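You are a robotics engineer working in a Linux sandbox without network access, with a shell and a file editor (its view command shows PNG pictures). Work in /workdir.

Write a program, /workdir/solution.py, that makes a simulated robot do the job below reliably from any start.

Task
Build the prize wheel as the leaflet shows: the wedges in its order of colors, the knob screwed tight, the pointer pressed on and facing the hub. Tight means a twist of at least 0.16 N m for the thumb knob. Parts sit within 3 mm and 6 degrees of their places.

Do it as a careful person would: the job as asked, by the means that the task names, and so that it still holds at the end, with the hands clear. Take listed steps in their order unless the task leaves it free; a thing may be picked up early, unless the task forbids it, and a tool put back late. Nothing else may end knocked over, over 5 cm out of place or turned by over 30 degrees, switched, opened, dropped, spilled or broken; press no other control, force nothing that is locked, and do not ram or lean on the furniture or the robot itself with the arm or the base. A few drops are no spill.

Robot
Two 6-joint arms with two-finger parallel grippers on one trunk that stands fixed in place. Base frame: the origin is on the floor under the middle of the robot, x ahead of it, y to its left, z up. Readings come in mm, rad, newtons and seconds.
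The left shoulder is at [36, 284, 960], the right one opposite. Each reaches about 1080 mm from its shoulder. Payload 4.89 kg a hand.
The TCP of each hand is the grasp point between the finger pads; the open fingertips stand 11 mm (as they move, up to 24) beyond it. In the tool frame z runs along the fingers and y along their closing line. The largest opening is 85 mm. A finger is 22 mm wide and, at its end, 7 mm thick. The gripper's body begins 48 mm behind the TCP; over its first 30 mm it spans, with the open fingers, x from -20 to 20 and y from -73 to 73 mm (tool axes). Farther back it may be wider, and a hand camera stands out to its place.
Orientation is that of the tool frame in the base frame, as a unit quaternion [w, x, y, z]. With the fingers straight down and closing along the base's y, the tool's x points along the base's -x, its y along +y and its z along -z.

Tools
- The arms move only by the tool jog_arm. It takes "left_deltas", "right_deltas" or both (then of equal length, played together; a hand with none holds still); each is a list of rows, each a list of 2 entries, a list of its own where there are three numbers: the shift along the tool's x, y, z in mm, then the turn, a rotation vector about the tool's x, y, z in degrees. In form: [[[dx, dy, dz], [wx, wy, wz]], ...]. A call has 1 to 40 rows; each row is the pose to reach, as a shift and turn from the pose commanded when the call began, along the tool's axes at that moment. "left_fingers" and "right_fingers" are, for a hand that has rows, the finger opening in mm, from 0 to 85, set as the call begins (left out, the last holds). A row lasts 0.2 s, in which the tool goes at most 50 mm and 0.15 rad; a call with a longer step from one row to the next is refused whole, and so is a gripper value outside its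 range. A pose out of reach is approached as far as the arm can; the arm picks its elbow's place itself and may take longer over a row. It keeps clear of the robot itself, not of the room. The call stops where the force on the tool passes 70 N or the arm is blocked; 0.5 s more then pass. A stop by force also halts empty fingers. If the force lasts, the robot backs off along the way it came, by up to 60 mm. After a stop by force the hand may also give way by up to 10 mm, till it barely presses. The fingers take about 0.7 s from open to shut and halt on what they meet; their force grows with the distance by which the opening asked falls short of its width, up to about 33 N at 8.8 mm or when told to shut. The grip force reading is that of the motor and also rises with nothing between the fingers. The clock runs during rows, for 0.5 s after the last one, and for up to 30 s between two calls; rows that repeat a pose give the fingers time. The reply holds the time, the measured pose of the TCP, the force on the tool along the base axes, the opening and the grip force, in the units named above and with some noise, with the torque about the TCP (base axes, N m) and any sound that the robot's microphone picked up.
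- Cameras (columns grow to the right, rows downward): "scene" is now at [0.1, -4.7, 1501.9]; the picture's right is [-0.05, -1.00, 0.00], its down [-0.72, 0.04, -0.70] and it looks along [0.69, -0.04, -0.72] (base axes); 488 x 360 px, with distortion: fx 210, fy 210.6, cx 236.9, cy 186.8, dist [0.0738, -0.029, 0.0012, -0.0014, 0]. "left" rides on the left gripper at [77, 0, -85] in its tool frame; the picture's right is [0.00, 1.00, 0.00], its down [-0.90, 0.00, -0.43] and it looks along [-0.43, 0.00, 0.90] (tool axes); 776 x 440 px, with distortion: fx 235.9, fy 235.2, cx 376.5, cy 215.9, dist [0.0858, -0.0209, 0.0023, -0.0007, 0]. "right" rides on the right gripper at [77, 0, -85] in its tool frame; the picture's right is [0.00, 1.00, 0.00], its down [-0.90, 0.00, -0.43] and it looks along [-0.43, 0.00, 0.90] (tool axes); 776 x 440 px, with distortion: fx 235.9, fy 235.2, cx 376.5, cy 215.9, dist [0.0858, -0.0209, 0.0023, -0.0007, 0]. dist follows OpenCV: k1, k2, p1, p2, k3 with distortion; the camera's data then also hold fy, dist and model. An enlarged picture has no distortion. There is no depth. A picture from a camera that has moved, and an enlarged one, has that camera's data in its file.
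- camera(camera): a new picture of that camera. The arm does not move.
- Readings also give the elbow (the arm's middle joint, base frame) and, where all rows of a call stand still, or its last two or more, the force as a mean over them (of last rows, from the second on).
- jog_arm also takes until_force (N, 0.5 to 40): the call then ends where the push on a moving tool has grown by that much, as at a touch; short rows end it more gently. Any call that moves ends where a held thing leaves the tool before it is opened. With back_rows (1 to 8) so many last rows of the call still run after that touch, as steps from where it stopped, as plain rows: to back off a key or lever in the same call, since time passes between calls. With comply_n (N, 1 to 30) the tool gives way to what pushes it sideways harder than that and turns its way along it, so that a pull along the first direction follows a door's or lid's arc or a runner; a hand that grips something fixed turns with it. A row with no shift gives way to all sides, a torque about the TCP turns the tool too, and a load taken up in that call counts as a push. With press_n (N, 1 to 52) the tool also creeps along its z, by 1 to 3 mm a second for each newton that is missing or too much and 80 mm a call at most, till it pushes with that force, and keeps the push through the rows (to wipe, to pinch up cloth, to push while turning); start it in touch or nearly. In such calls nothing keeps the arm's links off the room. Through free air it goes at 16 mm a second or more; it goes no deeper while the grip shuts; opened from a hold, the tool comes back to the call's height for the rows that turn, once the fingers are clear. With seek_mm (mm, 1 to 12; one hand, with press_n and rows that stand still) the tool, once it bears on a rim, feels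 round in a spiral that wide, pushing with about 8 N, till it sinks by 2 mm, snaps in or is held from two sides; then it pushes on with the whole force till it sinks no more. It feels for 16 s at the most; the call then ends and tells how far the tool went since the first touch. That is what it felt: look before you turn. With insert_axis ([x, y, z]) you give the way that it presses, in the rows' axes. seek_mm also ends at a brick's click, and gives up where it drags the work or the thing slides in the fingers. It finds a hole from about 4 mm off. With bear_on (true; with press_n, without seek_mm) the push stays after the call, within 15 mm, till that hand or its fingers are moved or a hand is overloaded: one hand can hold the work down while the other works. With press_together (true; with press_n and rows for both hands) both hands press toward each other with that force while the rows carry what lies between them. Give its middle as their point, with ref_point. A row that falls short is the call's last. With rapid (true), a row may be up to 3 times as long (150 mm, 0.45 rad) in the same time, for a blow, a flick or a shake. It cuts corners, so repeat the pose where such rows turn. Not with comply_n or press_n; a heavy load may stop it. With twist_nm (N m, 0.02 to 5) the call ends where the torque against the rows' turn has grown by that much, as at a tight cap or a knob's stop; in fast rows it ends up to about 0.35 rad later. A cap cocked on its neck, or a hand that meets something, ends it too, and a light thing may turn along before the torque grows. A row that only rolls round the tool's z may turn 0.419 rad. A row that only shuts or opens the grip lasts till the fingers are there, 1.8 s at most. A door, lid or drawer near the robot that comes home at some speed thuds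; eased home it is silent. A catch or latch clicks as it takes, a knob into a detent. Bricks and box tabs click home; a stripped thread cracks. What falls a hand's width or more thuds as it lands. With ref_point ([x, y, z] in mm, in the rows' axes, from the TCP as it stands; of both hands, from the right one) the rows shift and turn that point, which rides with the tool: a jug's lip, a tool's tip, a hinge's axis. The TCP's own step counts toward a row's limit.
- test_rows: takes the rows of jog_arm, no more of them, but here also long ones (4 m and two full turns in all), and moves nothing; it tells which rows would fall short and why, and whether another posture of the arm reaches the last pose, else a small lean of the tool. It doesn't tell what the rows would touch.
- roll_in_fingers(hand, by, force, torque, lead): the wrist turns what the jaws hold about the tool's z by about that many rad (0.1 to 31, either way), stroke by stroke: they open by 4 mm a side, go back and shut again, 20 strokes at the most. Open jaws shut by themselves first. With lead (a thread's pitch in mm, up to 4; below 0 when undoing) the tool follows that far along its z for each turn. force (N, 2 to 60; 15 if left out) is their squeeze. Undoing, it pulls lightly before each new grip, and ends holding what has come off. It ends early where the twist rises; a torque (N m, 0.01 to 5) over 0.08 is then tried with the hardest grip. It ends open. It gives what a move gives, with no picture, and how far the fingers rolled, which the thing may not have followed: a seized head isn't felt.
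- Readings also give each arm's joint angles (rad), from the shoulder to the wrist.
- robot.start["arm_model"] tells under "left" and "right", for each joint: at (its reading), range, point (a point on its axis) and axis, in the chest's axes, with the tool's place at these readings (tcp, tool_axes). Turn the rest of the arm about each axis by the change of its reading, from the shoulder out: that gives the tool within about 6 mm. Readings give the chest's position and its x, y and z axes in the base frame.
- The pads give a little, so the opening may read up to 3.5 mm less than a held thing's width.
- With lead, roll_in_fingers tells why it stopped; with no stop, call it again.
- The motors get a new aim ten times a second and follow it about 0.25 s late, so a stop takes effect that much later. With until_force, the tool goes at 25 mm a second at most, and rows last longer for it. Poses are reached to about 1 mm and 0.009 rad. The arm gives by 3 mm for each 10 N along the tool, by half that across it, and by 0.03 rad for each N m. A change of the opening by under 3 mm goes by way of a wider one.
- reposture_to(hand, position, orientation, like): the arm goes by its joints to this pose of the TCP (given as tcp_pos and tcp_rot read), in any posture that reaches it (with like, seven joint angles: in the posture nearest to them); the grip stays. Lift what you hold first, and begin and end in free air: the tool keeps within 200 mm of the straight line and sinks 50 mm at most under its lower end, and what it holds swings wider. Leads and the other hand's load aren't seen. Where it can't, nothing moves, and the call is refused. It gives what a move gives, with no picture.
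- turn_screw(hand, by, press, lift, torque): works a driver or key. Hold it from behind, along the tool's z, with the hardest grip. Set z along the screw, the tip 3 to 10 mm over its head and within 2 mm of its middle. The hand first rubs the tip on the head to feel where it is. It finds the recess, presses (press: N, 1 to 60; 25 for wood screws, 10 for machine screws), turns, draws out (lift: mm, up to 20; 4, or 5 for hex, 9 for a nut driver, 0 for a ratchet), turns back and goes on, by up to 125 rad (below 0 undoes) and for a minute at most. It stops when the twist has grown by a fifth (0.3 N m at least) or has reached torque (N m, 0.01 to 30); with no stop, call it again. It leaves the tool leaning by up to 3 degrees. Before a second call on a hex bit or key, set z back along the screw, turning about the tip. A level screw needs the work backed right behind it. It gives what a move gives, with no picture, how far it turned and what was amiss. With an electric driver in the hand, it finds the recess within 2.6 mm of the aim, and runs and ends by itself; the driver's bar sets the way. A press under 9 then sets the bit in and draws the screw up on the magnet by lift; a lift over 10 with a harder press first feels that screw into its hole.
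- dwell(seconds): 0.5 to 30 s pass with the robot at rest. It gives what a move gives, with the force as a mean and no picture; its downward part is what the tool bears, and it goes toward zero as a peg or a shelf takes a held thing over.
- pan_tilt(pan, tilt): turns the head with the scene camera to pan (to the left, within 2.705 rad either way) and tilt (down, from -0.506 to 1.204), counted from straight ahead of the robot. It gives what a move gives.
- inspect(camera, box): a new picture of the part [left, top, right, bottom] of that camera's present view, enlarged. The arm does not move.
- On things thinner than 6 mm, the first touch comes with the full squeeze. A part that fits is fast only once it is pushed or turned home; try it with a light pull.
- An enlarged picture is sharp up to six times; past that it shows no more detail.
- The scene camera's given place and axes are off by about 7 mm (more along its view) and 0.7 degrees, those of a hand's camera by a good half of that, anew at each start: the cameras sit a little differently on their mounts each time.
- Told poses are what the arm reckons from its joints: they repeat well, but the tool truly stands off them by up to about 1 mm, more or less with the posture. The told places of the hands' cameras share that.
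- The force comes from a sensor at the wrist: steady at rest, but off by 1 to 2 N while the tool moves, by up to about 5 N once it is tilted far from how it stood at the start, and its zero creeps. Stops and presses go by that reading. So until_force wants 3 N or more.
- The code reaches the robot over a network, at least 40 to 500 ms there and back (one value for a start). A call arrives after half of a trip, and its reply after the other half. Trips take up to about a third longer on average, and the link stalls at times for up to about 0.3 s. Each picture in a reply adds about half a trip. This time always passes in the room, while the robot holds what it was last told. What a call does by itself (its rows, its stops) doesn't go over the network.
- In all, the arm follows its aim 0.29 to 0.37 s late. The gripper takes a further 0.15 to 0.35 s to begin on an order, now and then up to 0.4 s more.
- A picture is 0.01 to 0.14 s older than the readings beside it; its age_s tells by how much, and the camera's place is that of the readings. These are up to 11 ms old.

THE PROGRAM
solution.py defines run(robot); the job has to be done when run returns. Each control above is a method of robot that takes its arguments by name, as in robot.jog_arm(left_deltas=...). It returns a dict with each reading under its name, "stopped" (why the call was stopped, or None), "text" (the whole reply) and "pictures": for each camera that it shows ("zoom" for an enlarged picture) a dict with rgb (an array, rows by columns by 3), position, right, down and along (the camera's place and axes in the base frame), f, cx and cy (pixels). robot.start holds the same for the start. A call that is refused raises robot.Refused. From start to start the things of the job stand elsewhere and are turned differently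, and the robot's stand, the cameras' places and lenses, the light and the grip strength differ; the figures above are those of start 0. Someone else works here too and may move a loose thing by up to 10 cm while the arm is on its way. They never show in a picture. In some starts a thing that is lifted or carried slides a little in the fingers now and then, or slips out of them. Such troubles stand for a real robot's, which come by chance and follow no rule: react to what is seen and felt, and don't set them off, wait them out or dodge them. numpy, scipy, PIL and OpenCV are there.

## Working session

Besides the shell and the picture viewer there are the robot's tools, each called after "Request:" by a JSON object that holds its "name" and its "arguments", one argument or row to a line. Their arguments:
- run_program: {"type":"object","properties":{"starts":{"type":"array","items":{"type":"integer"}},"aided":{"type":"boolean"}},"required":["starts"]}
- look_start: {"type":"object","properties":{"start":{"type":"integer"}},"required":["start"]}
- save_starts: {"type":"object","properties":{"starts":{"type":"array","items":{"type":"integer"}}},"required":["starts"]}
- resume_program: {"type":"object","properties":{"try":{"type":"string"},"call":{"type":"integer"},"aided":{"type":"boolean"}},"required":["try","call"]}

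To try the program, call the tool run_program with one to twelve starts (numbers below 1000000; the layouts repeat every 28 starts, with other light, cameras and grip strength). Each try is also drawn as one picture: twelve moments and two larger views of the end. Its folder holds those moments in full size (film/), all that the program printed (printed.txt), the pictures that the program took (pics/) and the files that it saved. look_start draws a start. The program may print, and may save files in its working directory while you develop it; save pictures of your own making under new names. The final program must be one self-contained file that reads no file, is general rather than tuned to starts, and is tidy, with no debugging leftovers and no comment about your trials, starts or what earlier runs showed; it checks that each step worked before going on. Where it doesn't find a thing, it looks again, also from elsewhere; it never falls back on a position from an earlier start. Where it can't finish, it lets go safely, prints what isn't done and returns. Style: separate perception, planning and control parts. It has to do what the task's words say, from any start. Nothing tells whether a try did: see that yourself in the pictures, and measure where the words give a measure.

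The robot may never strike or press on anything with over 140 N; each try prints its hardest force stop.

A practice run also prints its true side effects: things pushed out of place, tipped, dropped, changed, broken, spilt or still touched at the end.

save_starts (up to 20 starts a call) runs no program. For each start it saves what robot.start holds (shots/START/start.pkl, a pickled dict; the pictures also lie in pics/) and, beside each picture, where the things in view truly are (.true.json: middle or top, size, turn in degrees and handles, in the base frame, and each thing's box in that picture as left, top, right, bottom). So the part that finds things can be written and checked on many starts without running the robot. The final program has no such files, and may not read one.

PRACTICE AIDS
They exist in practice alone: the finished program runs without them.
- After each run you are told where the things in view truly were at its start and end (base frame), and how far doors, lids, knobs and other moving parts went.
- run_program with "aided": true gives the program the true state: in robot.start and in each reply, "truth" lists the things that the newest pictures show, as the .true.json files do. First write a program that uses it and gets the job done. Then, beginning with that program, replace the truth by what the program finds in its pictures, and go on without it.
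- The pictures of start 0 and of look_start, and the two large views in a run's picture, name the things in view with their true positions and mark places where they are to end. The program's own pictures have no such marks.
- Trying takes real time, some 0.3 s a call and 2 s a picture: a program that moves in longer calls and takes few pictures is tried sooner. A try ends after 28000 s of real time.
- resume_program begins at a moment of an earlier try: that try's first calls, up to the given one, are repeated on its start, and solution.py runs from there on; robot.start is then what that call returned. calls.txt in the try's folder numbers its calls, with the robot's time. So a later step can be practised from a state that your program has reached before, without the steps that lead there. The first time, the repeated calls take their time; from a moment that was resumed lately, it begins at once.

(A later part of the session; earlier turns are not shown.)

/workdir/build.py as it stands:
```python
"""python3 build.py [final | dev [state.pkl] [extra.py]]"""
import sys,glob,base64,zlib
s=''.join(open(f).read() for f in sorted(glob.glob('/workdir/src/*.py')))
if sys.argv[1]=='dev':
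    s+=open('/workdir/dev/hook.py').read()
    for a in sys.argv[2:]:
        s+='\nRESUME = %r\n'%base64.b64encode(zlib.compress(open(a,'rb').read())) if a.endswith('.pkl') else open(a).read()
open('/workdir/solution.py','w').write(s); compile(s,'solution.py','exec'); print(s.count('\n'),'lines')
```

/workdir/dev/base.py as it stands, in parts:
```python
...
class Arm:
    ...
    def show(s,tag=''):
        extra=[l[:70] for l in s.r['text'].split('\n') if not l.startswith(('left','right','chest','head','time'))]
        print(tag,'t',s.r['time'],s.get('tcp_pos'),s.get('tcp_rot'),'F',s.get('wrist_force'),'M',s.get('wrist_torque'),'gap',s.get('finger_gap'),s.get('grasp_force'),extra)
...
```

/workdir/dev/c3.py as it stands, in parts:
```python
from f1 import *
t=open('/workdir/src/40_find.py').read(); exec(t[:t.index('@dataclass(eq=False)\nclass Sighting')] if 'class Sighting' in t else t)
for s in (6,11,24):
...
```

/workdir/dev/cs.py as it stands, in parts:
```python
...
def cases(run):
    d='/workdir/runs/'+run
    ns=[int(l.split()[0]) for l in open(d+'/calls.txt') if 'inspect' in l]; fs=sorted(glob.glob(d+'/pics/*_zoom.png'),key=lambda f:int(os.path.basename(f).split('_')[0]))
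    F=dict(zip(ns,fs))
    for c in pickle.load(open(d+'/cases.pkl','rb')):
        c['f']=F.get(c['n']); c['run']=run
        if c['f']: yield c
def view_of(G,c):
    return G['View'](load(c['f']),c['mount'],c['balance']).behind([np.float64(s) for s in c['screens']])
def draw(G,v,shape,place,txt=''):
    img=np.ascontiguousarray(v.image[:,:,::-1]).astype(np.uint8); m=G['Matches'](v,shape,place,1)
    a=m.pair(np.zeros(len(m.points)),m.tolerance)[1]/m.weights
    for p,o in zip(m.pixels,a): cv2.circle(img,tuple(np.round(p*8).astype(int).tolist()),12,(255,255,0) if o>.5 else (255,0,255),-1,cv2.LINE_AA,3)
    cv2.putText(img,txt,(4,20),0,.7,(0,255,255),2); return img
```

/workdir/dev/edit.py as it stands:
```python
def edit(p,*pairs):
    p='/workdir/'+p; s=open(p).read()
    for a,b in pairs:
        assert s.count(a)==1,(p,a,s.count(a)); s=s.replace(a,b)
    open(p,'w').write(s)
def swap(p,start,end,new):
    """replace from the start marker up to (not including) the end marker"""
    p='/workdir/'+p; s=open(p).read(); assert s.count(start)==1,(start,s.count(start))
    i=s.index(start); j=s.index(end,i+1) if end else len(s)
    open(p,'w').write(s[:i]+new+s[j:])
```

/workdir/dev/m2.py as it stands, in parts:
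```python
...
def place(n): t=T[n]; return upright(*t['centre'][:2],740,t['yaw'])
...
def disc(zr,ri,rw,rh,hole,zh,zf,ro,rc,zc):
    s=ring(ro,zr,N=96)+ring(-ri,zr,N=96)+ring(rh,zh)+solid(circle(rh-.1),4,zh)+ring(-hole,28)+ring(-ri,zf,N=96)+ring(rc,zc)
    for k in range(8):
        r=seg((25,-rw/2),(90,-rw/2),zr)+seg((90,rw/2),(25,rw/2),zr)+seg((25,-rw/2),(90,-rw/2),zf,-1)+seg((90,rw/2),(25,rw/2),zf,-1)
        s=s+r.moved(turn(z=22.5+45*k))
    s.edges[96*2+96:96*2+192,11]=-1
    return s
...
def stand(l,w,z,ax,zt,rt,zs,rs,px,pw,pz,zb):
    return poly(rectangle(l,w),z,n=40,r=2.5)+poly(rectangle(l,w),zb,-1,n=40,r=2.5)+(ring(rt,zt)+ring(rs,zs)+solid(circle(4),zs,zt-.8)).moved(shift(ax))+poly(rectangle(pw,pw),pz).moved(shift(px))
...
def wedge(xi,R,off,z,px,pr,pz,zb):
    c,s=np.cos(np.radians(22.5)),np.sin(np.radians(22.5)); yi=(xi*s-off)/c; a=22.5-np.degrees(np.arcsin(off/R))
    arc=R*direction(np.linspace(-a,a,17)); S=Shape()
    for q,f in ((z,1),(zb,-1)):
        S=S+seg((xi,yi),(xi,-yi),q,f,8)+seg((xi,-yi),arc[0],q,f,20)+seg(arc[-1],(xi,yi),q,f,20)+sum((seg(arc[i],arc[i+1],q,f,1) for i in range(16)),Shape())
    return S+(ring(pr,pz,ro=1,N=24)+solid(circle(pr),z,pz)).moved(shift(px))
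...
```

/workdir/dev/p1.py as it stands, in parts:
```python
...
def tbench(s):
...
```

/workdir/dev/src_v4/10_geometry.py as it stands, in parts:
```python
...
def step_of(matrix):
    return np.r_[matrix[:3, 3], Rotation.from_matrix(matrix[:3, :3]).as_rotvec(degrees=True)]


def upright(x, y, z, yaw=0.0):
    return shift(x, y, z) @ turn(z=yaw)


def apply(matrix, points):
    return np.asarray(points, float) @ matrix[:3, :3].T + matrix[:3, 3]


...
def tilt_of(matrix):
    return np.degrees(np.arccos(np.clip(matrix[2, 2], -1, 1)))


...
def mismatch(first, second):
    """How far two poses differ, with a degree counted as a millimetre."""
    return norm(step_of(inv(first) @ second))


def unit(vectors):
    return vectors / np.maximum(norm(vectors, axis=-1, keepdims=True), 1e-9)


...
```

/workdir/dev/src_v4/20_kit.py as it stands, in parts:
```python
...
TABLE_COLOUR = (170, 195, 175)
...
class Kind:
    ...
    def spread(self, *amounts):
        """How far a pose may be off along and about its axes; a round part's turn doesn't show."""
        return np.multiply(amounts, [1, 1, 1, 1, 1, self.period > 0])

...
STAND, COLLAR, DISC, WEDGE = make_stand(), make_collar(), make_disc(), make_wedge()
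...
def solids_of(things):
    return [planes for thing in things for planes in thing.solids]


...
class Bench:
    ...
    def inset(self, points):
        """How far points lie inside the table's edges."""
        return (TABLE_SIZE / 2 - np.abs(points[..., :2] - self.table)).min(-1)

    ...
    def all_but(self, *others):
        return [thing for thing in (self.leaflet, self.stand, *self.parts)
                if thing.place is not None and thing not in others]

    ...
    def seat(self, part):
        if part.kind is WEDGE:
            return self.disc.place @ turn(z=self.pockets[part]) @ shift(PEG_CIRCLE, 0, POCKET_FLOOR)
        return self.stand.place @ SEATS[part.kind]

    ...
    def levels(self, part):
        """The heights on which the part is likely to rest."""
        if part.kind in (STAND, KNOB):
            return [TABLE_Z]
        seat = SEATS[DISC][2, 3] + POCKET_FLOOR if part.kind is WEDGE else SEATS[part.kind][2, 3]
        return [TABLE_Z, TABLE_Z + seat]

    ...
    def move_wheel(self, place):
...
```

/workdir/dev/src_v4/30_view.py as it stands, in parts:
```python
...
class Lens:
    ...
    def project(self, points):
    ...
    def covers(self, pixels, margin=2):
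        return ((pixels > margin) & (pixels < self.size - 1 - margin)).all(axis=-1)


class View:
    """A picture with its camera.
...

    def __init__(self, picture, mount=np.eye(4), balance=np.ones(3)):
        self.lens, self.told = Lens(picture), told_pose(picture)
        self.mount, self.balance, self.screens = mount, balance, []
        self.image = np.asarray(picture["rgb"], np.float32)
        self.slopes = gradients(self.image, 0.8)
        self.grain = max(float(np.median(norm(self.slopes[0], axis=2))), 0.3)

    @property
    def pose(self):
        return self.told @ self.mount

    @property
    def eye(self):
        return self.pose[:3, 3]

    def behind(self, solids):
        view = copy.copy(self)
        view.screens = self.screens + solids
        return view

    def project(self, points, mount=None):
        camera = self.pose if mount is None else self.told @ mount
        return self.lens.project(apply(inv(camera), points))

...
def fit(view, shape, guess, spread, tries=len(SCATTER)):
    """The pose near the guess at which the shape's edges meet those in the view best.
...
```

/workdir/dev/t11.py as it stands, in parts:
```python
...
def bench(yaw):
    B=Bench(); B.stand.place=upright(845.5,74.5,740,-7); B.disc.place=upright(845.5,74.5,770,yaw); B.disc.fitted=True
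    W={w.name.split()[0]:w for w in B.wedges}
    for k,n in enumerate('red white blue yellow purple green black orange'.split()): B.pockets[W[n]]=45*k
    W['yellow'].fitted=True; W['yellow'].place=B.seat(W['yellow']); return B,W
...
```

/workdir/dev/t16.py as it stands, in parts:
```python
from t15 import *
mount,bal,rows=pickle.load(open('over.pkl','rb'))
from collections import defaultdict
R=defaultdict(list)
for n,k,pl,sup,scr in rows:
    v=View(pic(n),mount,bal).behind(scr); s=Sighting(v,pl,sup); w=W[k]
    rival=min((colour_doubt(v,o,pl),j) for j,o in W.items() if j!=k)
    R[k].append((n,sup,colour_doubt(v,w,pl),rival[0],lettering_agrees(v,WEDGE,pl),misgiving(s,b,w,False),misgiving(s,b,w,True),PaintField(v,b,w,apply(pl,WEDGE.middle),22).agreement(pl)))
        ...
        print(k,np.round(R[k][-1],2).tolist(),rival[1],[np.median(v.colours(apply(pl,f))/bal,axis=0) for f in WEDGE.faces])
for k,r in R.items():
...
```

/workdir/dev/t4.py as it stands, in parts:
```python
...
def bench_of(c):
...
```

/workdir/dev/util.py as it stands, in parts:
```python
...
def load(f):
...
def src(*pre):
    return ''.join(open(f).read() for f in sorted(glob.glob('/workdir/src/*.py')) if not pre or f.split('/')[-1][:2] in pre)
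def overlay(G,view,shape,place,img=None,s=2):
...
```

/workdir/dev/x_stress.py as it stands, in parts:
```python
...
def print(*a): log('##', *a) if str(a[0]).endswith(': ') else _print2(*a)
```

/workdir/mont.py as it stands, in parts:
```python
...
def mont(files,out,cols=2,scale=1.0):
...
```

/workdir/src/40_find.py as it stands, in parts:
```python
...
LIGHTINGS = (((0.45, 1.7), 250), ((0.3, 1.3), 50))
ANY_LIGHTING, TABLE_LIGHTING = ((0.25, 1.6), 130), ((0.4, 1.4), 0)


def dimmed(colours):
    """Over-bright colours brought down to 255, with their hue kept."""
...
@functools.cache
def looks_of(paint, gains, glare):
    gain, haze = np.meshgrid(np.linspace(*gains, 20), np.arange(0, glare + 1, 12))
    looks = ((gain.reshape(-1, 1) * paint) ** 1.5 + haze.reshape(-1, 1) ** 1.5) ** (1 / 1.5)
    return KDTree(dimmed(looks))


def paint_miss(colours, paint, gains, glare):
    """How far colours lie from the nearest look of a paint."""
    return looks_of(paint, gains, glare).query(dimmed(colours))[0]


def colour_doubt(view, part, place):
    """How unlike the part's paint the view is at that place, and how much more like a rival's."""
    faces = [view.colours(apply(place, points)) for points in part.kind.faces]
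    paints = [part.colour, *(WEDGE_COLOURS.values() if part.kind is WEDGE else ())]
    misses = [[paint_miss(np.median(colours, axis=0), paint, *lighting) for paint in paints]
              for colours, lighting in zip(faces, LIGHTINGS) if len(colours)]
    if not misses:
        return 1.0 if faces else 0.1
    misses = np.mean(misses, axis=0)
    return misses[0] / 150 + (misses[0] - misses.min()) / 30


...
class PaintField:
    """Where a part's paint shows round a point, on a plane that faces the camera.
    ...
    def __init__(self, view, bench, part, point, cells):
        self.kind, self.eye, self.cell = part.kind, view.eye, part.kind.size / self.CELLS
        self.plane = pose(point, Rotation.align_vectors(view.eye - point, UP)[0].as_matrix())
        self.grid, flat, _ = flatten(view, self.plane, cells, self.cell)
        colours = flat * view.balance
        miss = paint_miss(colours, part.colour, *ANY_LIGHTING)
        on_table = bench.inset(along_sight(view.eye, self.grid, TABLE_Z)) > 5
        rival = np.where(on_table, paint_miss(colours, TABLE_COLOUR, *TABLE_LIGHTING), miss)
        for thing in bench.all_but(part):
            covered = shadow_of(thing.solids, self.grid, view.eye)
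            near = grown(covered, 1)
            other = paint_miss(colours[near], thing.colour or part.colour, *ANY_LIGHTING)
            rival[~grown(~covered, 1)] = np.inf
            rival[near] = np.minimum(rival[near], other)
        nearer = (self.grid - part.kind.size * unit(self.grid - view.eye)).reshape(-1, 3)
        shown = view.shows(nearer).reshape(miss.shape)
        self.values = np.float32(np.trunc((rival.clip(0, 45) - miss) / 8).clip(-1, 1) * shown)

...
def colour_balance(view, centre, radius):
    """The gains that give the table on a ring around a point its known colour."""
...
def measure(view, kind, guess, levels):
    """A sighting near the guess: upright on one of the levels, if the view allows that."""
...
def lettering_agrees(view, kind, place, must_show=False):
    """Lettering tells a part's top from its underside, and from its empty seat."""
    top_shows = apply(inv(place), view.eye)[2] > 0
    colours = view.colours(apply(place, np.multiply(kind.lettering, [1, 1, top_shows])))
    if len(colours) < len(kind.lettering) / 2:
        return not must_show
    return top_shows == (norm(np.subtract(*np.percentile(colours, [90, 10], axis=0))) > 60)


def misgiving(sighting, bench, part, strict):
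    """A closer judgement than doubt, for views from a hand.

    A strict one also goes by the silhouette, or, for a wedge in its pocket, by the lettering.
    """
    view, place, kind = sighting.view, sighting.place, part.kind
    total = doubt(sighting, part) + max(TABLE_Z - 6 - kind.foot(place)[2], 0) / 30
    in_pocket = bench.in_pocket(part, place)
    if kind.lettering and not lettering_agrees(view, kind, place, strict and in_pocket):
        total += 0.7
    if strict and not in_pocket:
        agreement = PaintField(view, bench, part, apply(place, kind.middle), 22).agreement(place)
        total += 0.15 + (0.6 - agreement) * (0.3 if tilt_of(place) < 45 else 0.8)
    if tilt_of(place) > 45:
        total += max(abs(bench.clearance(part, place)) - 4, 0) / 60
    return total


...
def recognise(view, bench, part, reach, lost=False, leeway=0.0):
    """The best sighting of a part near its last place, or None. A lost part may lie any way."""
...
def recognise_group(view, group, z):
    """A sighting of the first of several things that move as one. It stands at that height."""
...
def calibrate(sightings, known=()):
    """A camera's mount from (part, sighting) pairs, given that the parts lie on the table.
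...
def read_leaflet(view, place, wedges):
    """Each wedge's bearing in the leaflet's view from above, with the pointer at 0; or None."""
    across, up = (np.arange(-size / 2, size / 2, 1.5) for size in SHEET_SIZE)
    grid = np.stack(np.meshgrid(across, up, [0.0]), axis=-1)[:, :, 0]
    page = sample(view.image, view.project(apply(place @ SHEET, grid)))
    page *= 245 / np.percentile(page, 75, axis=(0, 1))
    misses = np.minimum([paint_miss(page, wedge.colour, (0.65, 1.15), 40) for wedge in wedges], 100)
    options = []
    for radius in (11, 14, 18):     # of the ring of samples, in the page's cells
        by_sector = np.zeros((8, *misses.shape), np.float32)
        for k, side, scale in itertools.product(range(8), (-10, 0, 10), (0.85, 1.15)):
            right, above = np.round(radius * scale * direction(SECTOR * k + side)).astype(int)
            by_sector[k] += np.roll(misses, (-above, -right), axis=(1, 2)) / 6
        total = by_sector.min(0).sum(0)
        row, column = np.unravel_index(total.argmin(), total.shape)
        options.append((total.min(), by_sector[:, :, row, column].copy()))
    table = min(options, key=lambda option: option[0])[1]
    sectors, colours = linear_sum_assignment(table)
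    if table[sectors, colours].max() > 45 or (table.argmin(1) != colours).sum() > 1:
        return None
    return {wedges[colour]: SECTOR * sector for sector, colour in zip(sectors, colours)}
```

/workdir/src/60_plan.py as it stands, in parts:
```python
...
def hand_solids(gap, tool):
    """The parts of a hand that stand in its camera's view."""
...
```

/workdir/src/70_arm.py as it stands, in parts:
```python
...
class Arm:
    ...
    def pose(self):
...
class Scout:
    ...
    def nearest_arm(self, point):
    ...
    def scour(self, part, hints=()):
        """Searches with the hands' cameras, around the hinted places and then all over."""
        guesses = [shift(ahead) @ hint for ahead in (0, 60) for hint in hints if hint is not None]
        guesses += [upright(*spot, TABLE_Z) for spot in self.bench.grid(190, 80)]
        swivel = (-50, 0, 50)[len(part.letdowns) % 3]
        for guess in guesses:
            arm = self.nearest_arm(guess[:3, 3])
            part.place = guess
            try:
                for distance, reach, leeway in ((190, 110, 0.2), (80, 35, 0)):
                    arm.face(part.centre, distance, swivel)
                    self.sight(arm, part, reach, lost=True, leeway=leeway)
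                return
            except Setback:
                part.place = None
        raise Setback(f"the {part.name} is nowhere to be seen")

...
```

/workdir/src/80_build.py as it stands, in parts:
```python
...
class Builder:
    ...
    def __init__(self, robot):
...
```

```bash
cd /workdir/dev && mkdir -p src031 && cp ../src/*.py src031/ && cat > e34.py <<'EOF'
from edit import *
edit('src/30_view.py',
('''    def behind(self, solids):
''','''    @property
    def white(self):
        """The brightest colour that it can show."""
        return tuple(255 * self.balance)

    def behind(self, solids):
'''))
edit('src/40_find.py',
('''def looks_of(paint, gains, glare):
''','''def looks_of(paint, gains, glare, white):
'''),
('''    return KDTree(dimmed(looks))
''','''    return KDTree(np.minimum(dimmed(looks), white))
'''),
('''def paint_miss(colours, paint, gains, glare):
    """How far colours lie from the nearest look of a paint."""
    return looks_of(paint, gains, glare).query(dimmed(colours))[0]
''','''def paint_miss(colours, paint, lighting, white=255):
    """How far colours lie from the nearest look of a paint, to a camera that clips at white."""
    return looks_of(paint, *lighting, white).query(dimmed(colours))[0]
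'''),
('''    misses = [[paint_miss(np.median(colours, axis=0), paint, *lighting) for paint in paints]
''','''    misses = [[paint_miss(np.median(colours, 0), paint, lighting, view.white) for paint in paints]
'''),
('''        miss = paint_miss(colours, part.colour, *ANY_LIGHTING)
''','''        miss = paint_miss(colours, part.colour, ANY_LIGHTING, view.white)
'''),
('''paint_miss(colours, TABLE_COLOUR, *TABLE_LIGHTING), miss)
''','''table_miss, miss)
'''),
('''        on_table = bench.inset(''','''        table_miss = paint_miss(colours, TABLE_COLOUR, TABLE_LIGHTING, view.white)
        on_table = bench.inset('''),
('''thing.colour or part.colour, *ANY_LIGHTING)''','''thing.colour or part.colour, ANY_LIGHTING, view.white)'''),
('''    misses = np.minimum([paint_miss(page, wedge.colour, (0.65, 1.15), 40) for wedge in wedges], 100)
''','''    misses = np.minimum([paint_miss(page, wedge.colour, PAGE_LIGHTING) for wedge in wedges], 100)
'''),
('''ANY_LIGHTING, TABLE_LIGHTING = ((0.25, 1.6), 130), ((0.4, 1.4), 0)
''','''ANY_LIGHTING = ((0.25, 1.6), 130)
TABLE_LIGHTING, PAGE_LIGHTING = ((0.4, 1.4), 0), ((0.65, 1.15), 40)
'''),
('''    return top_shows == (norm(np.subtract(*np.percentile(colours, [90, 10], axis=0))) > 60)
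''','''    dark, light = np.percentile(colours, [10, 90], axis=0)
    if norm(light - dark) > 60:
        return top_shows
    washed_out = norm(view.white - light) < 15
    return not must_show if washed_out else not top_shows
'''))
EOF
python3 e34.py && python3 t16.py
```

```text
yellow [33.0, 0.46, 0.01, 0.95, 1.0, -0.35, -0.04, 0.1] orange [array([254.9, 255. , 227.5]), array([254.8, 254.5, 118.4])]
orange [33.0, 0.85, 0.1, 0.66, 1.0, -0.65, -0.59, 0.92] yellow [array([254.9, 215. , 108.3]), array([216.8,  95.2,  24.6])]
red [281.0, 0.93, 0.06, 0.45, 1.0, -0.78, -0.53, 0.27] orange [array([254.8, 202.4, 205.6]), array([172.7,  43.4,  31.4])]
red [295.0, 0.93, 0.06, 0.47, 1.0, -0.76, -0.48, 0.14] orange [array([255. , 210. , 210.5]), array([182.2,  46.7,  35.2])]
red [307.0, 0.88, 0.05, 0.42, 1.0, -0.73, -0.45, 0.2] orange [array([254.7, 224.8, 232. ]), array([188.7,  59.1,  46.2])]
orange [376.0, 0.92, 0.06, 0.28, 1.0, -0.76, -0.72, 0.94] yellow [array([254.7, 204.5,  87.3]), array([254.4, 178.1,  57.2])]
orange [388.0, 0.83, 0.17, 0.07, 1.0, -0.55, -0.5, 0.94] yellow [array([254.7, 220.5, 141.7]), array([255. , 210.1, 118. ])]
orange [394.0, 0.91, 1.33, 0.07, 1.0, 0.51, 0.56, 0.96] yellow [array([254.8, 254.7, 149.2]), array([255. , 255. , 143.9])]
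orange [403.0, 0.95, 0.13, 0.07, 1.0, -0.72, -0.67, 0.96] yellow [array([254.9, 213.2,  92.7]), array([254.4, 183.8,  58.6])]
orange [419.0, 0.88, 0.67, 0.07, 1.0, -0.11, -0.07, 0.96] yellow [array([254.9, 231.8, 133.7]), array([255. , 229.6, 125. ])]
yellow 7 median sup 0.62 col 0.01 rival 0.97 rival better 0 no lettering 0 sup ok 4 ok 4 strict 3 agr 0.10
red 23 median sup 0.89 col 0.05 rival 0.54 rival better 0 no lettering 0 sup ok 23 ok 23 strict 23 agr 0.81
orange 72 median sup 0.86 col 0.13 rival 0.29 rival better 32 no lettering 1 sup ok 68 ok 46 strict 41 agr 0.95
black 34 median sup 0.77 col 0.04 rival 0.54 rival better 3 no lettering 0 sup ok 34 ok 31 strict 23 agr 0.06
green 13 median sup 0.80 col 0.02 rival 2.92 rival better 0 no lettering 0 sup ok 13 ok 13 strict 12 agr 0.75
white 8 median sup 0.81 col 0.01 rival 1.83 rival better 0 no lettering 0 sup ok 8 ok 8 strict 6 agr -0.02
blue 1 median sup 0.92 col 0.06 rival 1.25 rival better 0 no lettering 0 sup ok 1 ok 1 strict 1 agr 0.22
purple 18 median sup 0.88 col 0.03 rival 0.97 rival better 0 no lettering 0 sup ok 18 ok 18 strict 14 agr 0.75
```

```bash
cd /workdir/dev && python3 - <<'EOF'
from edit import *
edit('src/40_find.py',('KDTree(np.minimum(dimmed(looks), white))','KDTree(dimmed(np.minimum(looks, white)))'))
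EOF
python3 t16.py
```

```text
yellow [33.0, 0.46, 0.0, 0.3, 1.0, -0.36, -0.16, 0.43] orange [array([254.9, 255. , 227.5]), array([254.8, 254.5, 118.4])]
orange [33.0, 0.85, 0.05, 0.89, 1.0, -0.69, -0.63, 0.9] yellow [array([254.9, 215. , 108.3]), array([216.8,  95.2,  24.6])]
red [281.0, 0.93, 0.05, 0.49, 1.0, -0.78, -0.61, 0.5] orange [array([254.8, 202.4, 205.6]), array([172.7,  43.4,  31.4])]
red [295.0, 0.93, 0.06, 0.5, 1.0, -0.77, -0.54, 0.32] orange [array([255. , 210. , 210.5]), array([182.2,  46.7,  35.2])]
red [307.0, 0.88, 0.04, 0.47, 1.0, -0.74, -0.52, 0.38] orange [array([254.7, 224.8, 232. ]), array([188.7,  59.1,  46.2])]
orange [376.0, 0.92, 0.03, 0.42, 1.0, -0.79, -0.75, 0.94] yellow [array([254.7, 204.5,  87.3]), array([254.4, 178.1,  57.2])]
orange [388.0, 0.83, 0.04, 0.22, 1.0, -0.69, -0.64, 0.96] yellow [array([254.7, 220.5, 141.7]), array([255. , 210.1, 118. ])]
orange [394.0, 0.91, 0.36, 0.03, 1.0, -0.45, -0.41, 0.95] yellow [array([254.8, 254.7, 149.2]), array([255. , 255. , 143.9])]
orange [403.0, 0.95, 0.03, 0.25, 1.0, -0.81, -0.77, 0.95] yellow [array([254.9, 213.2,  92.7]), array([254.4, 183.8,  58.6])]
orange [419.0, 0.88, 0.04, 0.24, 1.0, -0.74, -0.69, 0.92] yellow [array([254.9, 231.8, 133.7]), array([255. , 229.6, 125. ])]
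yellow 7 median sup 0.62 col 0.00 rival 0.30 rival better 0 no lettering 0 sup ok 4 ok 4 strict 3 agr 0.43
red 23 median sup 0.89 col 0.04 rival 0.60 rival better 0 no lettering 0 sup ok 23 ok 23 strict 23 agr 0.87
orange 72 median sup 0.86 col 0.04 rival 0.57 rival better 8 no lettering 1 sup ok 68 ok 66 strict 62 agr 0.93
black 34 median sup 0.77 col 0.04 rival 0.54 rival better 3 no lettering 0 sup ok 34 ok 31 strict 23 agr 0.06
green 13 median sup 0.80 col 0.02 rival 2.83 rival better 0 no lettering 0 sup ok 13 ok 13 strict 12 agr 0.75
white 8 median sup 0.81 col 0.01 rival 1.64 rival better 0 no lettering 0 sup ok 8 ok 8 strict 6 agr -0.02
blue 1 median sup 0.92 col 0.04 rival 1.31 rival better 0 no lettering 0 sup ok 1 ok 1 strict 1 agr 0.40
purple 18 median sup 0.88 col 0.03 rival 0.97 rival better 0 no lettering 0 sup ok 18 ok 18 strict 14 agr 0.80
```

```bash
cd /workdir/dev && python3 - <<'EOF'
from edit import *
edit('src/40_find.py',('''    in_pocket = bench.in_pocket(part, place)
''','''    if any(other.kind is kind and mismatch(other.place, place) < 30 for other in bench.all_but(part)):
        total += 0.3
    in_pocket = bench.in_pocket(part, place)
'''))
edit('src/70_arm.py',('''        swivel = (-50, 0, 50)[len(part.letdowns) % 3]
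        for guess in guesses:
            arm = self.nearest_arm(guess[:3, 3])
''','''        for count, guess in enumerate(guesses, len(part.letdowns)):
            arm, swivel = self.nearest_arm(guess[:3, 3]), (-50, 0, 50)[count % 3]
'''))
edit('dev/util.py',("glob.glob('/workdir/src/*.py')","glob.glob(__import__('os').environ.get('SRC','/workdir/src')+'/*.py')"))
EOF
cat cs.py; python3 - <<'EOF'
import glob,pickle
t=l=0
for f in sorted(glob.glob('/workdir/runs/*/cases.pkl')):
    C=[c for c in pickle.load(open(f,'rb')) if c['what']=='sight']; L=[c for c in C if any(a is True for a in c['args'][1:3])]
    print(f.split('/')[-2],len(C),len(L),sum(bool(c['true']) for c in C),end=' | ')
EOF
```

```text
from util import *
import pickle,os,re,time
np.set_printoptions(precision=1,suppress=True,linewidth=200)
def cases(run):
    d='/workdir/runs/'+run
    ns=[int(l.split()[0]) for l in open(d+'/calls.txt') if 'inspect' in l]; fs=sorted(glob.glob(d+'/pics/*_zoom.png'),key=lambda f:int(os.path.basename(f).split('_')[0]))
    F=dict(zip(ns,fs))
    for c in pickle.load(open(d+'/cases.pkl','rb')):
        c['f']=F.get(c['n']); c['run']=run
        if c['f']: yield c
def view_of(G,c):
    return G['View'](load(c['f']),c['mount'],c['balance']).behind([np.float64(s) for s in c['screens']])
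def draw(G,v,shape,place,txt=''):
    img=np.ascontiguousarray(v.image[:,:,::-1]).astype(np.uint8); m=G['Matches'](v,shape,place,1)
    a=m.pair(np.zeros(len(m.points)),m.tolerance)[1]/m.weights
    for p,o in zip(m.pixels,a): cv2.circle(img,tuple(np.round(p*8).astype(int).tolist()),12,(255,255,0) if o>.5 else (255,0,255),-1,cv2.LINE_AA,3)
    cv2.putText(img,txt,(4,20),0,.7,(0,255,255),2); return img
011_start0 42 0 42 | 011_start11 13 0 13 | 011_start24 72 0 72 | 011_start6 62 0 62 | 012_start0 47 0 47 | 012_start11 47 0 47 | 012_start17 91 0 91 | 012_start20 59 0 59 | 012_start24 52 0 52 | 012_start27 87 0 87 | 012_start3 54 0 54 | 012_start9 59 0 59 | 013_start57 70 0 70 | 013_start58 63 0 63 | 013_start60 69 0 69 | 013_start61 78 0 78 | 013_start63 41 0 41 | 013_start64 69 0 69 | 013_start66 79 0 79 | 013_start68 95 0 95 | 014_start57 34 0 34 | 014_start60 33 0 33 | 014_start61 18 0 18 | 014_start64 32 0 32 | 015_start13 0 0 0 | 015_start15 0 0 0 | 015_start19 0 0 0 | 015_start22 0 0 0 | 016_start13 142 80 142 | 016_start15 139 73 139 | 016_start19 154 98 154 | 016_start22 138 72 138 | 017_start42 64 5 64 | 017_start44 59 2 59 | 017_start46 61 4 61 | 017_start49 60 4 60 | 017_start51 62 0 62 | 017_start53 6 0 6 | 017_start54 60 0 60 | 017_start55 45 12 45 | 018_start53 82 19 82 | 018_start55 105 31 105 | 018_start86 103 42 103 | 018_start88 81 19 81 | 018_start91 87 23 87 | 018_start94 82 14 82 | 023_start2801 67 0 67 | 023_start2809 69 6 69 | 023_start2813 57 0 57 | 023_start2815 61 2 61 | 023_start2816 61 3 61 | 023_start2819 70 9 70 | 028_start2855 58 0 58 | 029_start2855 71 24 71 | 030_start2855 8 4 8 | 
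```

```bash
cd /workdir/dev && cat > t17.py <<'EOF'
"""regression of recognise on recorded cases; SRC picks the version"""
from t4 import *
out={}
for f in sorted(glob.glob('/workdir/runs/01[678]*/cases.pkl')+glob.glob('/workdir/runs/023*/cases.pkl')):
    run=f.split('/')[-2]
    for c in cases(run):
        if c['what']!='sight' or not c['true']: continue
        try:
            B=bench_of(c)
            if not B.pockets:
                st=pickle.load(open(sorted(glob.glob('/workdir/runs/%s/state*.pkl'%run))[-1],'rb')); B.pockets={w:st['parts'][w.name][2] for w in B.wedges}
        except IndexError: continue
        p=[p for p in [B.stand]+B.parts if p.name==c['name']][0]; p.place=c['place']; v=view_of(G,c); lost=any(a is True for a in c['args'][1:3])
        r=recognise(v,B,p,c['args'][0],lost,9); m=misgiving(r,B,p,lost); T=c['true'][0]
        d=norm(apply(r.place,p.kind.middle)[:2]-apply(T,p.kind.middle)[:2])
        out[run,c['n']]=dict(name=p.name,lost=lost,m=m,sup=r.support,d=d,tilt=tilt_of(r.place),true=c['true'][1],vis=bool(v.lens.covers(v.project(apply(T,p.kind.middle)),25)))
pickle.dump(out,open(sys.argv[1],'wb'))
EOF
export OMP_NUM_THREADS=1 OPENBLAS_NUM_THREADS=1; time (SRC=/workdir/dev/src031 python3 t17.py /tmp/old.pkl & python3 t17.py /tmp/new.pkl; wait); cat > t18.py <<'EOF'
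import pickle
from collections import Counter
A,B=(pickle.load(open('/tmp/%s.pkl'%k,'rb')) for k in ('old','new'))
def cls(r):
    ok=r['m']<-.3 and r['sup']>.55; right=r['d']<8 and abs(r['tilt']-r['true'])<8
    return 'hit' if ok and right else 'FALSE' if ok else 'miss' if r['vis'] else 'none'
for X in (A,B): print(Counter((r['lost'],cls(r)) for r in X.values()))
for k in A:
    if cls(A[k])!=cls(B[k]): print(k,A[k]['name'],A[k]['true'],*['%s m%.2f s%.2f d%.0f t%.0f |'%(cls(r),r['m'],r['sup'],r['d'],r['tilt']) for r in (A[k],B[k])])
EOF
python3 t18.py
```

```text
Still running in the background as job /tmp/bash_jobs.1000/c19beef7f61a (pid 11478).
```

```bash
cd /workdir && sed -n 368,471p runs/031_start2849/calls.txt | awk '{printf "%s:%s%s ", $1,$2,substr($4,1,1)}'; python3 mont.py /tmp/m2.png 6 0.32 $(ls runs/031_start2849/pics/*_zoom.png | tail -30)
```

```text
368:713.1j 369:714.5j 370:717.5j 371:717.7i 372:718.2i 373:723.4j 374:727.7j 375:729.1j 376:729.4i 377:731.3j 378:733.5j 379:735.2j 380:736.8j 381:739.7j 382:741.2j 383:744.1j 384:744.3i 385:744.8i 386:749.2j 387:749.5i 388:749.9i 389:750.2i 390:759.7j 391:761.1j 392:761.4i 393:762.2i 394:764.7j 395:764.9i 396:772.5j 397:772.8i 398:781.1j 399:781.4i 400:783.7j 401:783.9i 402:785.9j 403:788.1j 404:789.6j 405:791.1j 406:797.8j 407:799.3j 408:801.4j 409:802.8j 410:804.2j 411:805.8j 412:808.4j 413:810.5j 414:810.8i 415:818.6j 416:820.1j 417:820.4i 418:820.7i 419:821.2i 420:830.5j 421:830.8i 422:831.2i 423:834.4j 424:834.6i 425:841.2j 426:841.5i 427:843.3j 428:843.5i 429:847.8j 430:848.1i 431:850.1j 432:852.3j 433:854.0j 434:855.5j 435:859.5j 436:861.8j 437:863.4j 438:866.1j 439:868.2j 440:868.5i 441:870.1j 442:870.4i 443:872.3j 444:874.6j 445:876.2j 446:877.7j 447:883.2j 448:883.5i 449:883.9i 450:885.5j 451:885.8i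 452:886.2i 453:887.8j 454:890.6j 455:892.2j 456:895.1j 457:895.4i 458:895.9i 459:897.5j 460:897.7i 461:899.7j 462:901.9j 463:903.5j 464:905.3j 465:908.3j 466:909.7j 467:912.6j 468:912.9i 469:913.3i 470:915.5j 471:919.8j 
```

View /tmp/m2.png

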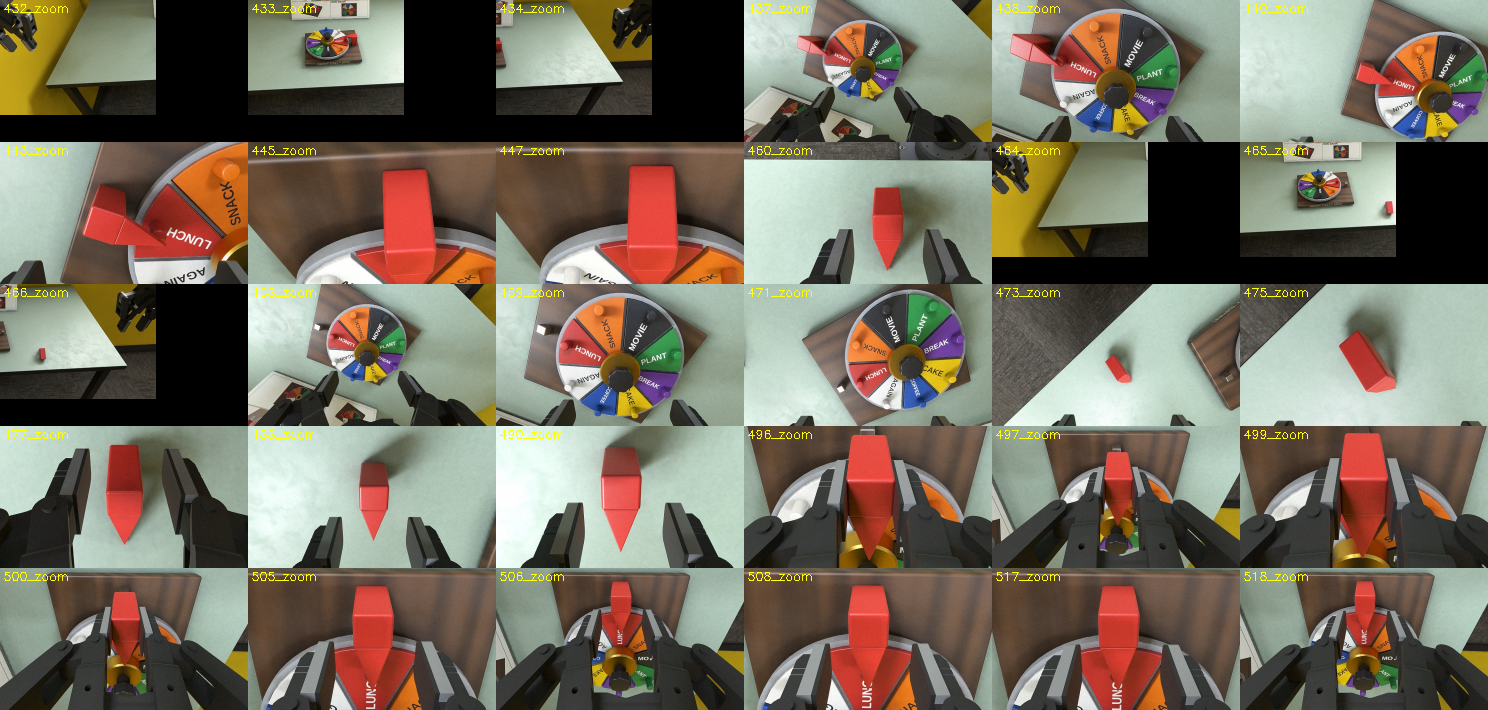

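```bash
cd /workdir && python3 mont.py /tmp/m2.png 4 0.48 $(ls runs/031_start2849/pics/*_zoom.png | tail -42 | head -12); sed -n 345,372p runs/031_start2849/calls.txt | awk '{printf "%s:%s%s ", $1,$2,substr($4,1,1)}'
```

```text
345:669.5j 346:671.1j 347:672.7j 348:674.2j 349:676.8j 350:677.0i 351:677.5i 352:683.6j 353:684.8j 354:688.8j 355:690.3j 356:690.5i 357:692.5j 358:694.7j 359:696.4j 360:697.9j 361:705.7j 362:706.0i 363:706.4i 364:708.0j 365:708.2i 366:708.6i 367:710.3j 368:713.1j 369:714.5j 370:717.5j 371:717.7i 372:718.2i 
```

View /tmp/m2.png

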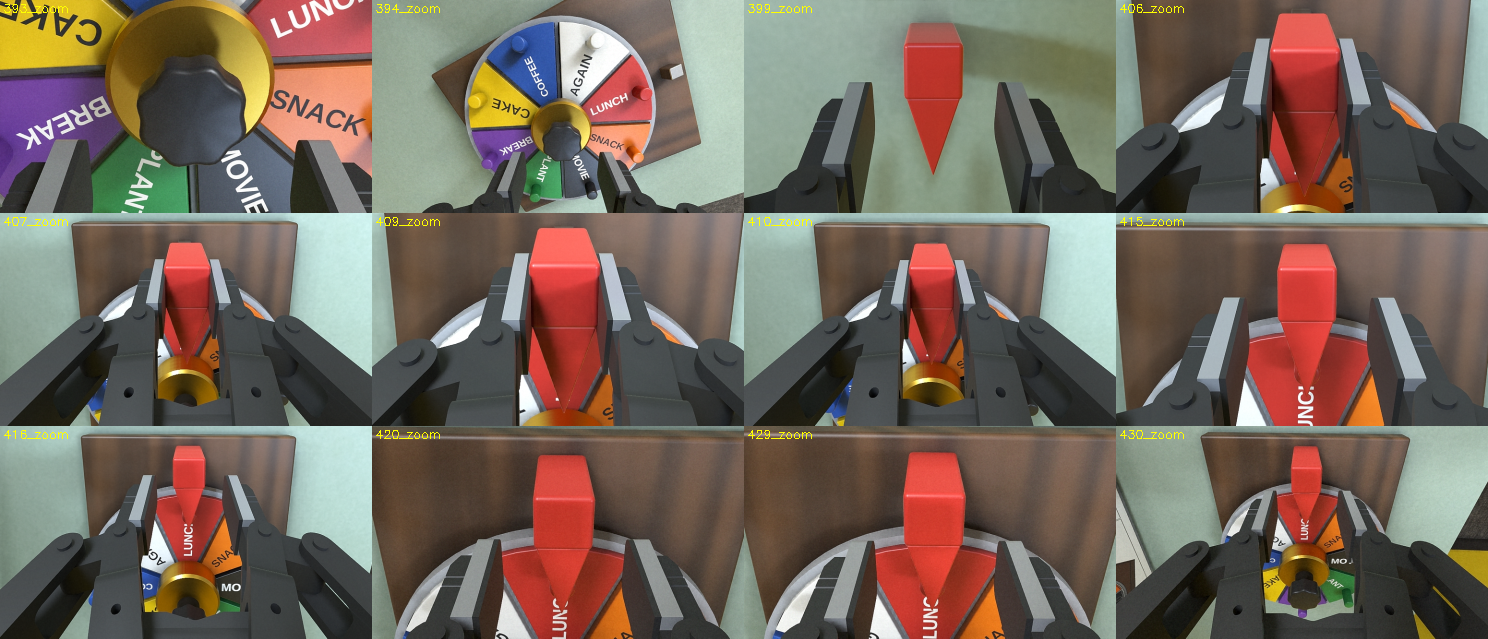

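```bash
cd /workdir && cat > solution.py <<'EOF'
def run(robot):
    print(robot.start["text"])
EOF
```

```text
(no output)
```

Request:
{"name": "resume_program", "arguments": {
  "try": "031_start2849",
  "call": 381
}}

```text
start 2849: the program ran to its end; ended at 740 s after 0 calls; force stops 0; side effects: wheel pointer is still touched; picture: runs/032_start2849/film.png
truly, at the start (base frame, mm): wheel stand middle [805.0, -33.0, 778.0], turned -88.0 degrees; glide collar middle [627.0, 229.0, 745.0], turned 117.0 degrees; ribbed disc middle [781.0, 228.0, 754.0], turned -178.0 degrees; red wedge middle [781.0, -387.0, 753.0], turned 7.0 degrees; white wedge middle [717.0, -568.0, 753.0], turned 99.0 degrees; blue wedge middle [964.0, -334.0, 753.0], turned 37.0 degrees; yellow wedge middle [680.0, -454.0, 753.0], turned -172.0 degrees; purple wedge middle [773.0, -274.0, 753.0], turned -67.0 degrees; green wedge middle [955.0, -217.0, 753.0], turned 177.0 degrees; black wedge middle [640.0, -229.0, 753.0], turned -45.0 degrees; orange wedge middle [894.0, -461.0, 753.0], turned 34.0 degrees; hub cover middle [632.0, 446.0, 749.0], turned 114.0 degrees; thumb knob middle [635.0, 319.0, 753.0], turned 173.0 degrees; arrow pointer middle [811.0, 453.0, 766.0], turned -153.0 degrees
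truly, at the end (base frame, mm): wheel stand middle [803.0, -33.0, 778.0], turned -88.0 degrees; glide collar middle [803.0, -12.0, 765.0], turned 92.0 degrees; ribbed disc middle [803.0, -13.0, 784.0], turned -178.0 degrees; red wedge middle [805.0, -71.0, 789.0], turned -88.0 degrees; white wedge middle [845.0, -53.0, 789.0], turned -43.0 degrees; blue wedge middle [862.0, -11.0, 789.0], turned 2.0 degrees; yellow wedge middle [843.0, 30.0, 789.0], turned 47.0 degrees; purple wedge middle [801.0, 46.0, 789.0], turned 92.0 degrees; green wedge middle [761.0, 28.0, 789.0], turned 137.0 degrees; black wedge middle [745.0, -14.0, 789.0], turned -178.0 degrees; orange wedge middle [762.0, -55.0, 789.0], turned -133.0 degrees; hub cover middle [803.0, -13.0, 794.0], turned 75.0 degrees; thumb knob middle [803.0, -13.0, 818.0], turned 137.0 degrees; arrow pointer middle [807.0, -120.0, 786.0], turned -88.0 degrees; leaflet middle [1130.0, -40.0, 873.0], turned -91.0 degrees
time: 739.7
left_tcp_pos: [381.6, 381.1, 1169.5]
left_tcp_rot: [-0.001, 0.001, 1.0, -0.001]
left_wrist_force: [-0.6, 0.4, 0.1]
left_wrist_torque: [-0.09, -0.09, 0.02]
left_finger_gap: 39.5
left_grasp_force: 0.0
left_joint angles: [-0.307, -0.466, 0.0, 1.852, 1.386, 1.569, -0.309]
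left_elbow: [-120.2, 355.9, 1340.1]
right_tcp_pos: [807.4, -135.1, 813.1]
right_tcp_rot: [-0.001, 0.721, -0.693, -0.002]
right_wrist_force: [0.5, -0.4, 1.7]
right_wrist_torque: [0.06, 0.09, -0.1]
right_finger_gap: 23.9
right_grasp_force: 40.1
right_joint angles: [0.194, 0.904, 0.0, 1.108, 2.012, 1.566, -1.417]
right_elbow: [386.0, -349.0, 1222.9]
right joints allow a turn about the tool's z of: [4.363, -1.571]
chest position: [-0.0, -0.1, 960.0]
chest axes: [[1.0, 0.0, 0.0], [0.0, 1.0, 0.0], [0.0, 0.0, 1.0]]
head pan, tilt: [-0.058, 0.78]
heard: snap
stopped in row 11 (right hand): the force on the tool changed by as much as was asked; the commanded pose now lies on the row's line, as far along as the tool got
```

```bash
cd /workdir && cat > solution.py <<'EOF'
def run(robot):
    def show(r): print([r[k] for k in ("time","right_tcp_pos","right_tcp_rot","right_wrist_force","right_wrist_torque","right_finger_gap","right_grasp_force")], r.get("heard"), r["stopped"])
    show(robot.jog_arm(right_deltas=[[[0,0,0],[0,0,0]]], right_fingers=40))
    show(robot.jog_arm(right_deltas=[[[0,0,-12],[0,0,0]],[[0,0,-35],[0,0,0]],[[0,0,-47],[0,0,0]],[[0,0,-47],[0,0,0]]], until_force=10))
EOF
cat /tmp/bash_jobs.1000/c19beef7f61a/stdout /tmp/bash_jobs.1000/c19beef7f61a/stderr
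```

```text
(no output)
```

Request:
{"name": "resume_program", "arguments": {
  "try": "031_start2849",
  "call": 381
}}

```text
start 2849: the program ran to its end; ended at 744 s after 2 calls; force stops 0; side effects: none; picture: runs/033_start2849/film.png
truly, at the start (base frame, mm): wheel stand middle [805.0, -33.0, 778.0], turned -88.0 degrees; glide collar middle [627.0, 229.0, 745.0], turned 117.0 degrees; ribbed disc middle [781.0, 228.0, 754.0], turned -178.0 degrees; red wedge middle [781.0, -387.0, 753.0], turned 7.0 degrees; white wedge middle [717.0, -568.0, 753.0], turned 99.0 degrees; blue wedge middle [964.0, -334.0, 753.0], turned 37.0 degrees; yellow wedge middle [680.0, -454.0, 753.0], turned -172.0 degrees; purple wedge middle [773.0, -274.0, 753.0], turned -67.0 degrees; green wedge middle [955.0, -217.0, 753.0], turned 177.0 degrees; black wedge middle [640.0, -229.0, 753.0], turned -45.0 degrees; orange wedge middle [894.0, -461.0, 753.0], turned 34.0 degrees; hub cover middle [632.0, 446.0, 749.0], turned 114.0 degrees; thumb knob middle [635.0, 319.0, 753.0], turned 173.0 degrees; arrow pointer middle [811.0, 453.0, 766.0], turned -153.0 degrees
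truly, at the end (base frame, mm): wheel stand middle [803.0, -33.0, 778.0], turned -88.0 degrees; ribbed disc middle [803.0, -13.0, 784.0], turned -178.0 degrees; red wedge middle [805.0, -71.0, 789.0], turned -88.0 degrees; white wedge middle [845.0, -53.0, 789.0], turned -43.0 degrees; blue wedge middle [862.0, -11.0, 789.0], turned 2.0 degrees; yellow wedge middle [843.0, 30.0, 789.0], turned 47.0 degrees; purple wedge middle [801.0, 46.0, 789.0], turned 92.0 degrees; green wedge middle [761.0, 28.0, 789.0], turned 137.0 degrees; black wedge middle [745.0, -14.0, 789.0], turned -178.0 degrees; orange wedge middle [762.0, -55.0, 789.0], turned -133.0 degrees; hub cover middle [803.0, -13.0, 794.0], turned 75.0 degrees; thumb knob middle [803.0, -13.0, 818.0], turned 137.0 degrees; arrow pointer middle [807.0, -120.0, 786.0], turned -88.0 degrees; leaflet middle [1130.0, -40.0, 873.0], turned -91.0 degrees
[741.2, [807.3, -135.1, 812.9], [-0.001, 0.724, -0.69, -0.002], [-0.4, -0.1, 0.9], [0.01, -0.06, 0.01], 39.5, 0.1] pop None
[744.1, [807.3, -135.2, 860.1], [-0.001, 0.724, -0.69, -0.002], [0.5, -0.3, 0.2], [0.03, 0.06, 0.0], 39.5, 0.0] None None
```

```bash
cd /workdir && python3 build.py final; cd dev && cat > t19.py <<'EOF'
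from p1 import *
from cs import draw
run='031_start2849'; G=PaintField.__init__.__globals__
cam=pose([77,0,-85],np.column_stack([[0,1,0],unit(np.array([-.9,0,-.43])),unit(np.array([-.43,0,.9]))]))
b=tbench(21); W={w.name.split()[0]:w for w in b.wedges}
pic=lambda n: load('/workdir/runs/%s/pics/%03d_zoom'%(run,n))
ns=[int(f.split('/')[-1][:3]) for f in sorted(glob.glob('/workdir/runs/%s/pics/*_zoom.json'%run))]
ns=[n for n in ns[:30] if pic(n)['position'][2]<1400][8:16]
v=View(pic(ns[0])); w=min(b.wedges,key=lambda w:norm(v.project(w.centre)-v.lens.size/2)); bal=colour_balance(v,w.place[:2,3],WEDGE.radius+10); mount=np.eye(4); S=[]
for n in ns[2:]:
    S.append((w,fit(View(pic(n),mount),WEDGE.shape,w.place,WEDGE.spread(5,5,6,2,2,3)))); mount,pl,mis=calibrate(S); w.place=pl[w]
print(w.name,step_of(mount),mis,bal)
b.stand.place=upright(802.5,-13,740,-88); b.disc.place=upright(802.5,-13,770,-88)
for p in b.parts: p.place=b.seat(p); p.fitted=p is not b.pointer
def V(n,gap=85):
    v=View(pic(n),mount,bal); return v.behind(hand_solids(gap,v.told@inv(cam)))
b.move_wheel(recognise_group(V(438),b.wheel,770).place)
p=b.pointer; p.place=b.seat(p); out=[]
for n,reach,lost,lee in ((440,110,True,.2),(443,35,True,0),(445,15,False,0),(447,15,False,0)):
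    v=V(n).behind(solids_of(b.assembly)); m=measure(v,p.kind,b.seat(p),b.levels(p)); r=recognise(v,b,p,reach,lost,lee)
    print(n,'tool',(v.told@inv(cam))[:3,3],round(180-tilt_of(v.told@inv(cam))))
    for x in (m,r):
        if x: print('   ',step_of(inv(b.seat(p))@x.place),'sup %.2f mis %.2f %.2f'%(x.support,misgiving(x,b,p,False),misgiving(x,b,p,True)))
    if r: p.place=r.place; out.append(draw(G,v,p.kind.shape,r.place,str(n)))
mont(out,'/tmp/m2.png',2,.8)
EOF
OMP_NUM_THREADS=1 python3 t19.py; cat /tmp/bash_jobs.1000/c19beef7f61a/stdout /tmp/bash_jobs.1000/c19beef7f61a/stderr
```

```text
2167 lines
yellow wedge [-3.   2.7  5.2 -0.3  0.2 -0. ] 0.8172279499044919 [0.9 0.9 0.9]
440 tool [ 831.8 -123.1  954.8] 0
    [-0.2  0.1 -0.4  0.  -0.2  0.1] sup 0.81 mis -0.66 -0.57
    [-0.3  0.8 -2.2  0.5 -0.4  0.1] sup 0.89 mis -0.74 -0.65
443 tool [ 805.5 -117.9  864.4] 0
    [ 0.2 -0.  -0.3 -0.1 -0.1  0.1] sup 0.87 mis -0.72 -0.63
    [  -0.7    2.4   48.2  125.8 -126.5    5. ] sup 0.85 mis -0.68 -0.69
445 tool [ 808.8 -146.   858.4] 39
    [ 1.1 -0.2 -0.7 -0.2 -0.1  0.1] sup 0.90 mis -0.75 -0.58
    [   0.5   -0.1   51.4  127.3 -126.8    0.1] sup 0.71 mis -0.58 -0.22
447 tool [ 806.5 -146.8  861.6] 40
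    [ 1.1  0.  -0.6 -0.2 -0.1  0.1] sup 0.91 mis -0.76 -0.59
    [   0.9    0.2   51.2  127.2 -127.     0.2] sup 0.71 mis -0.56 -0.20
```

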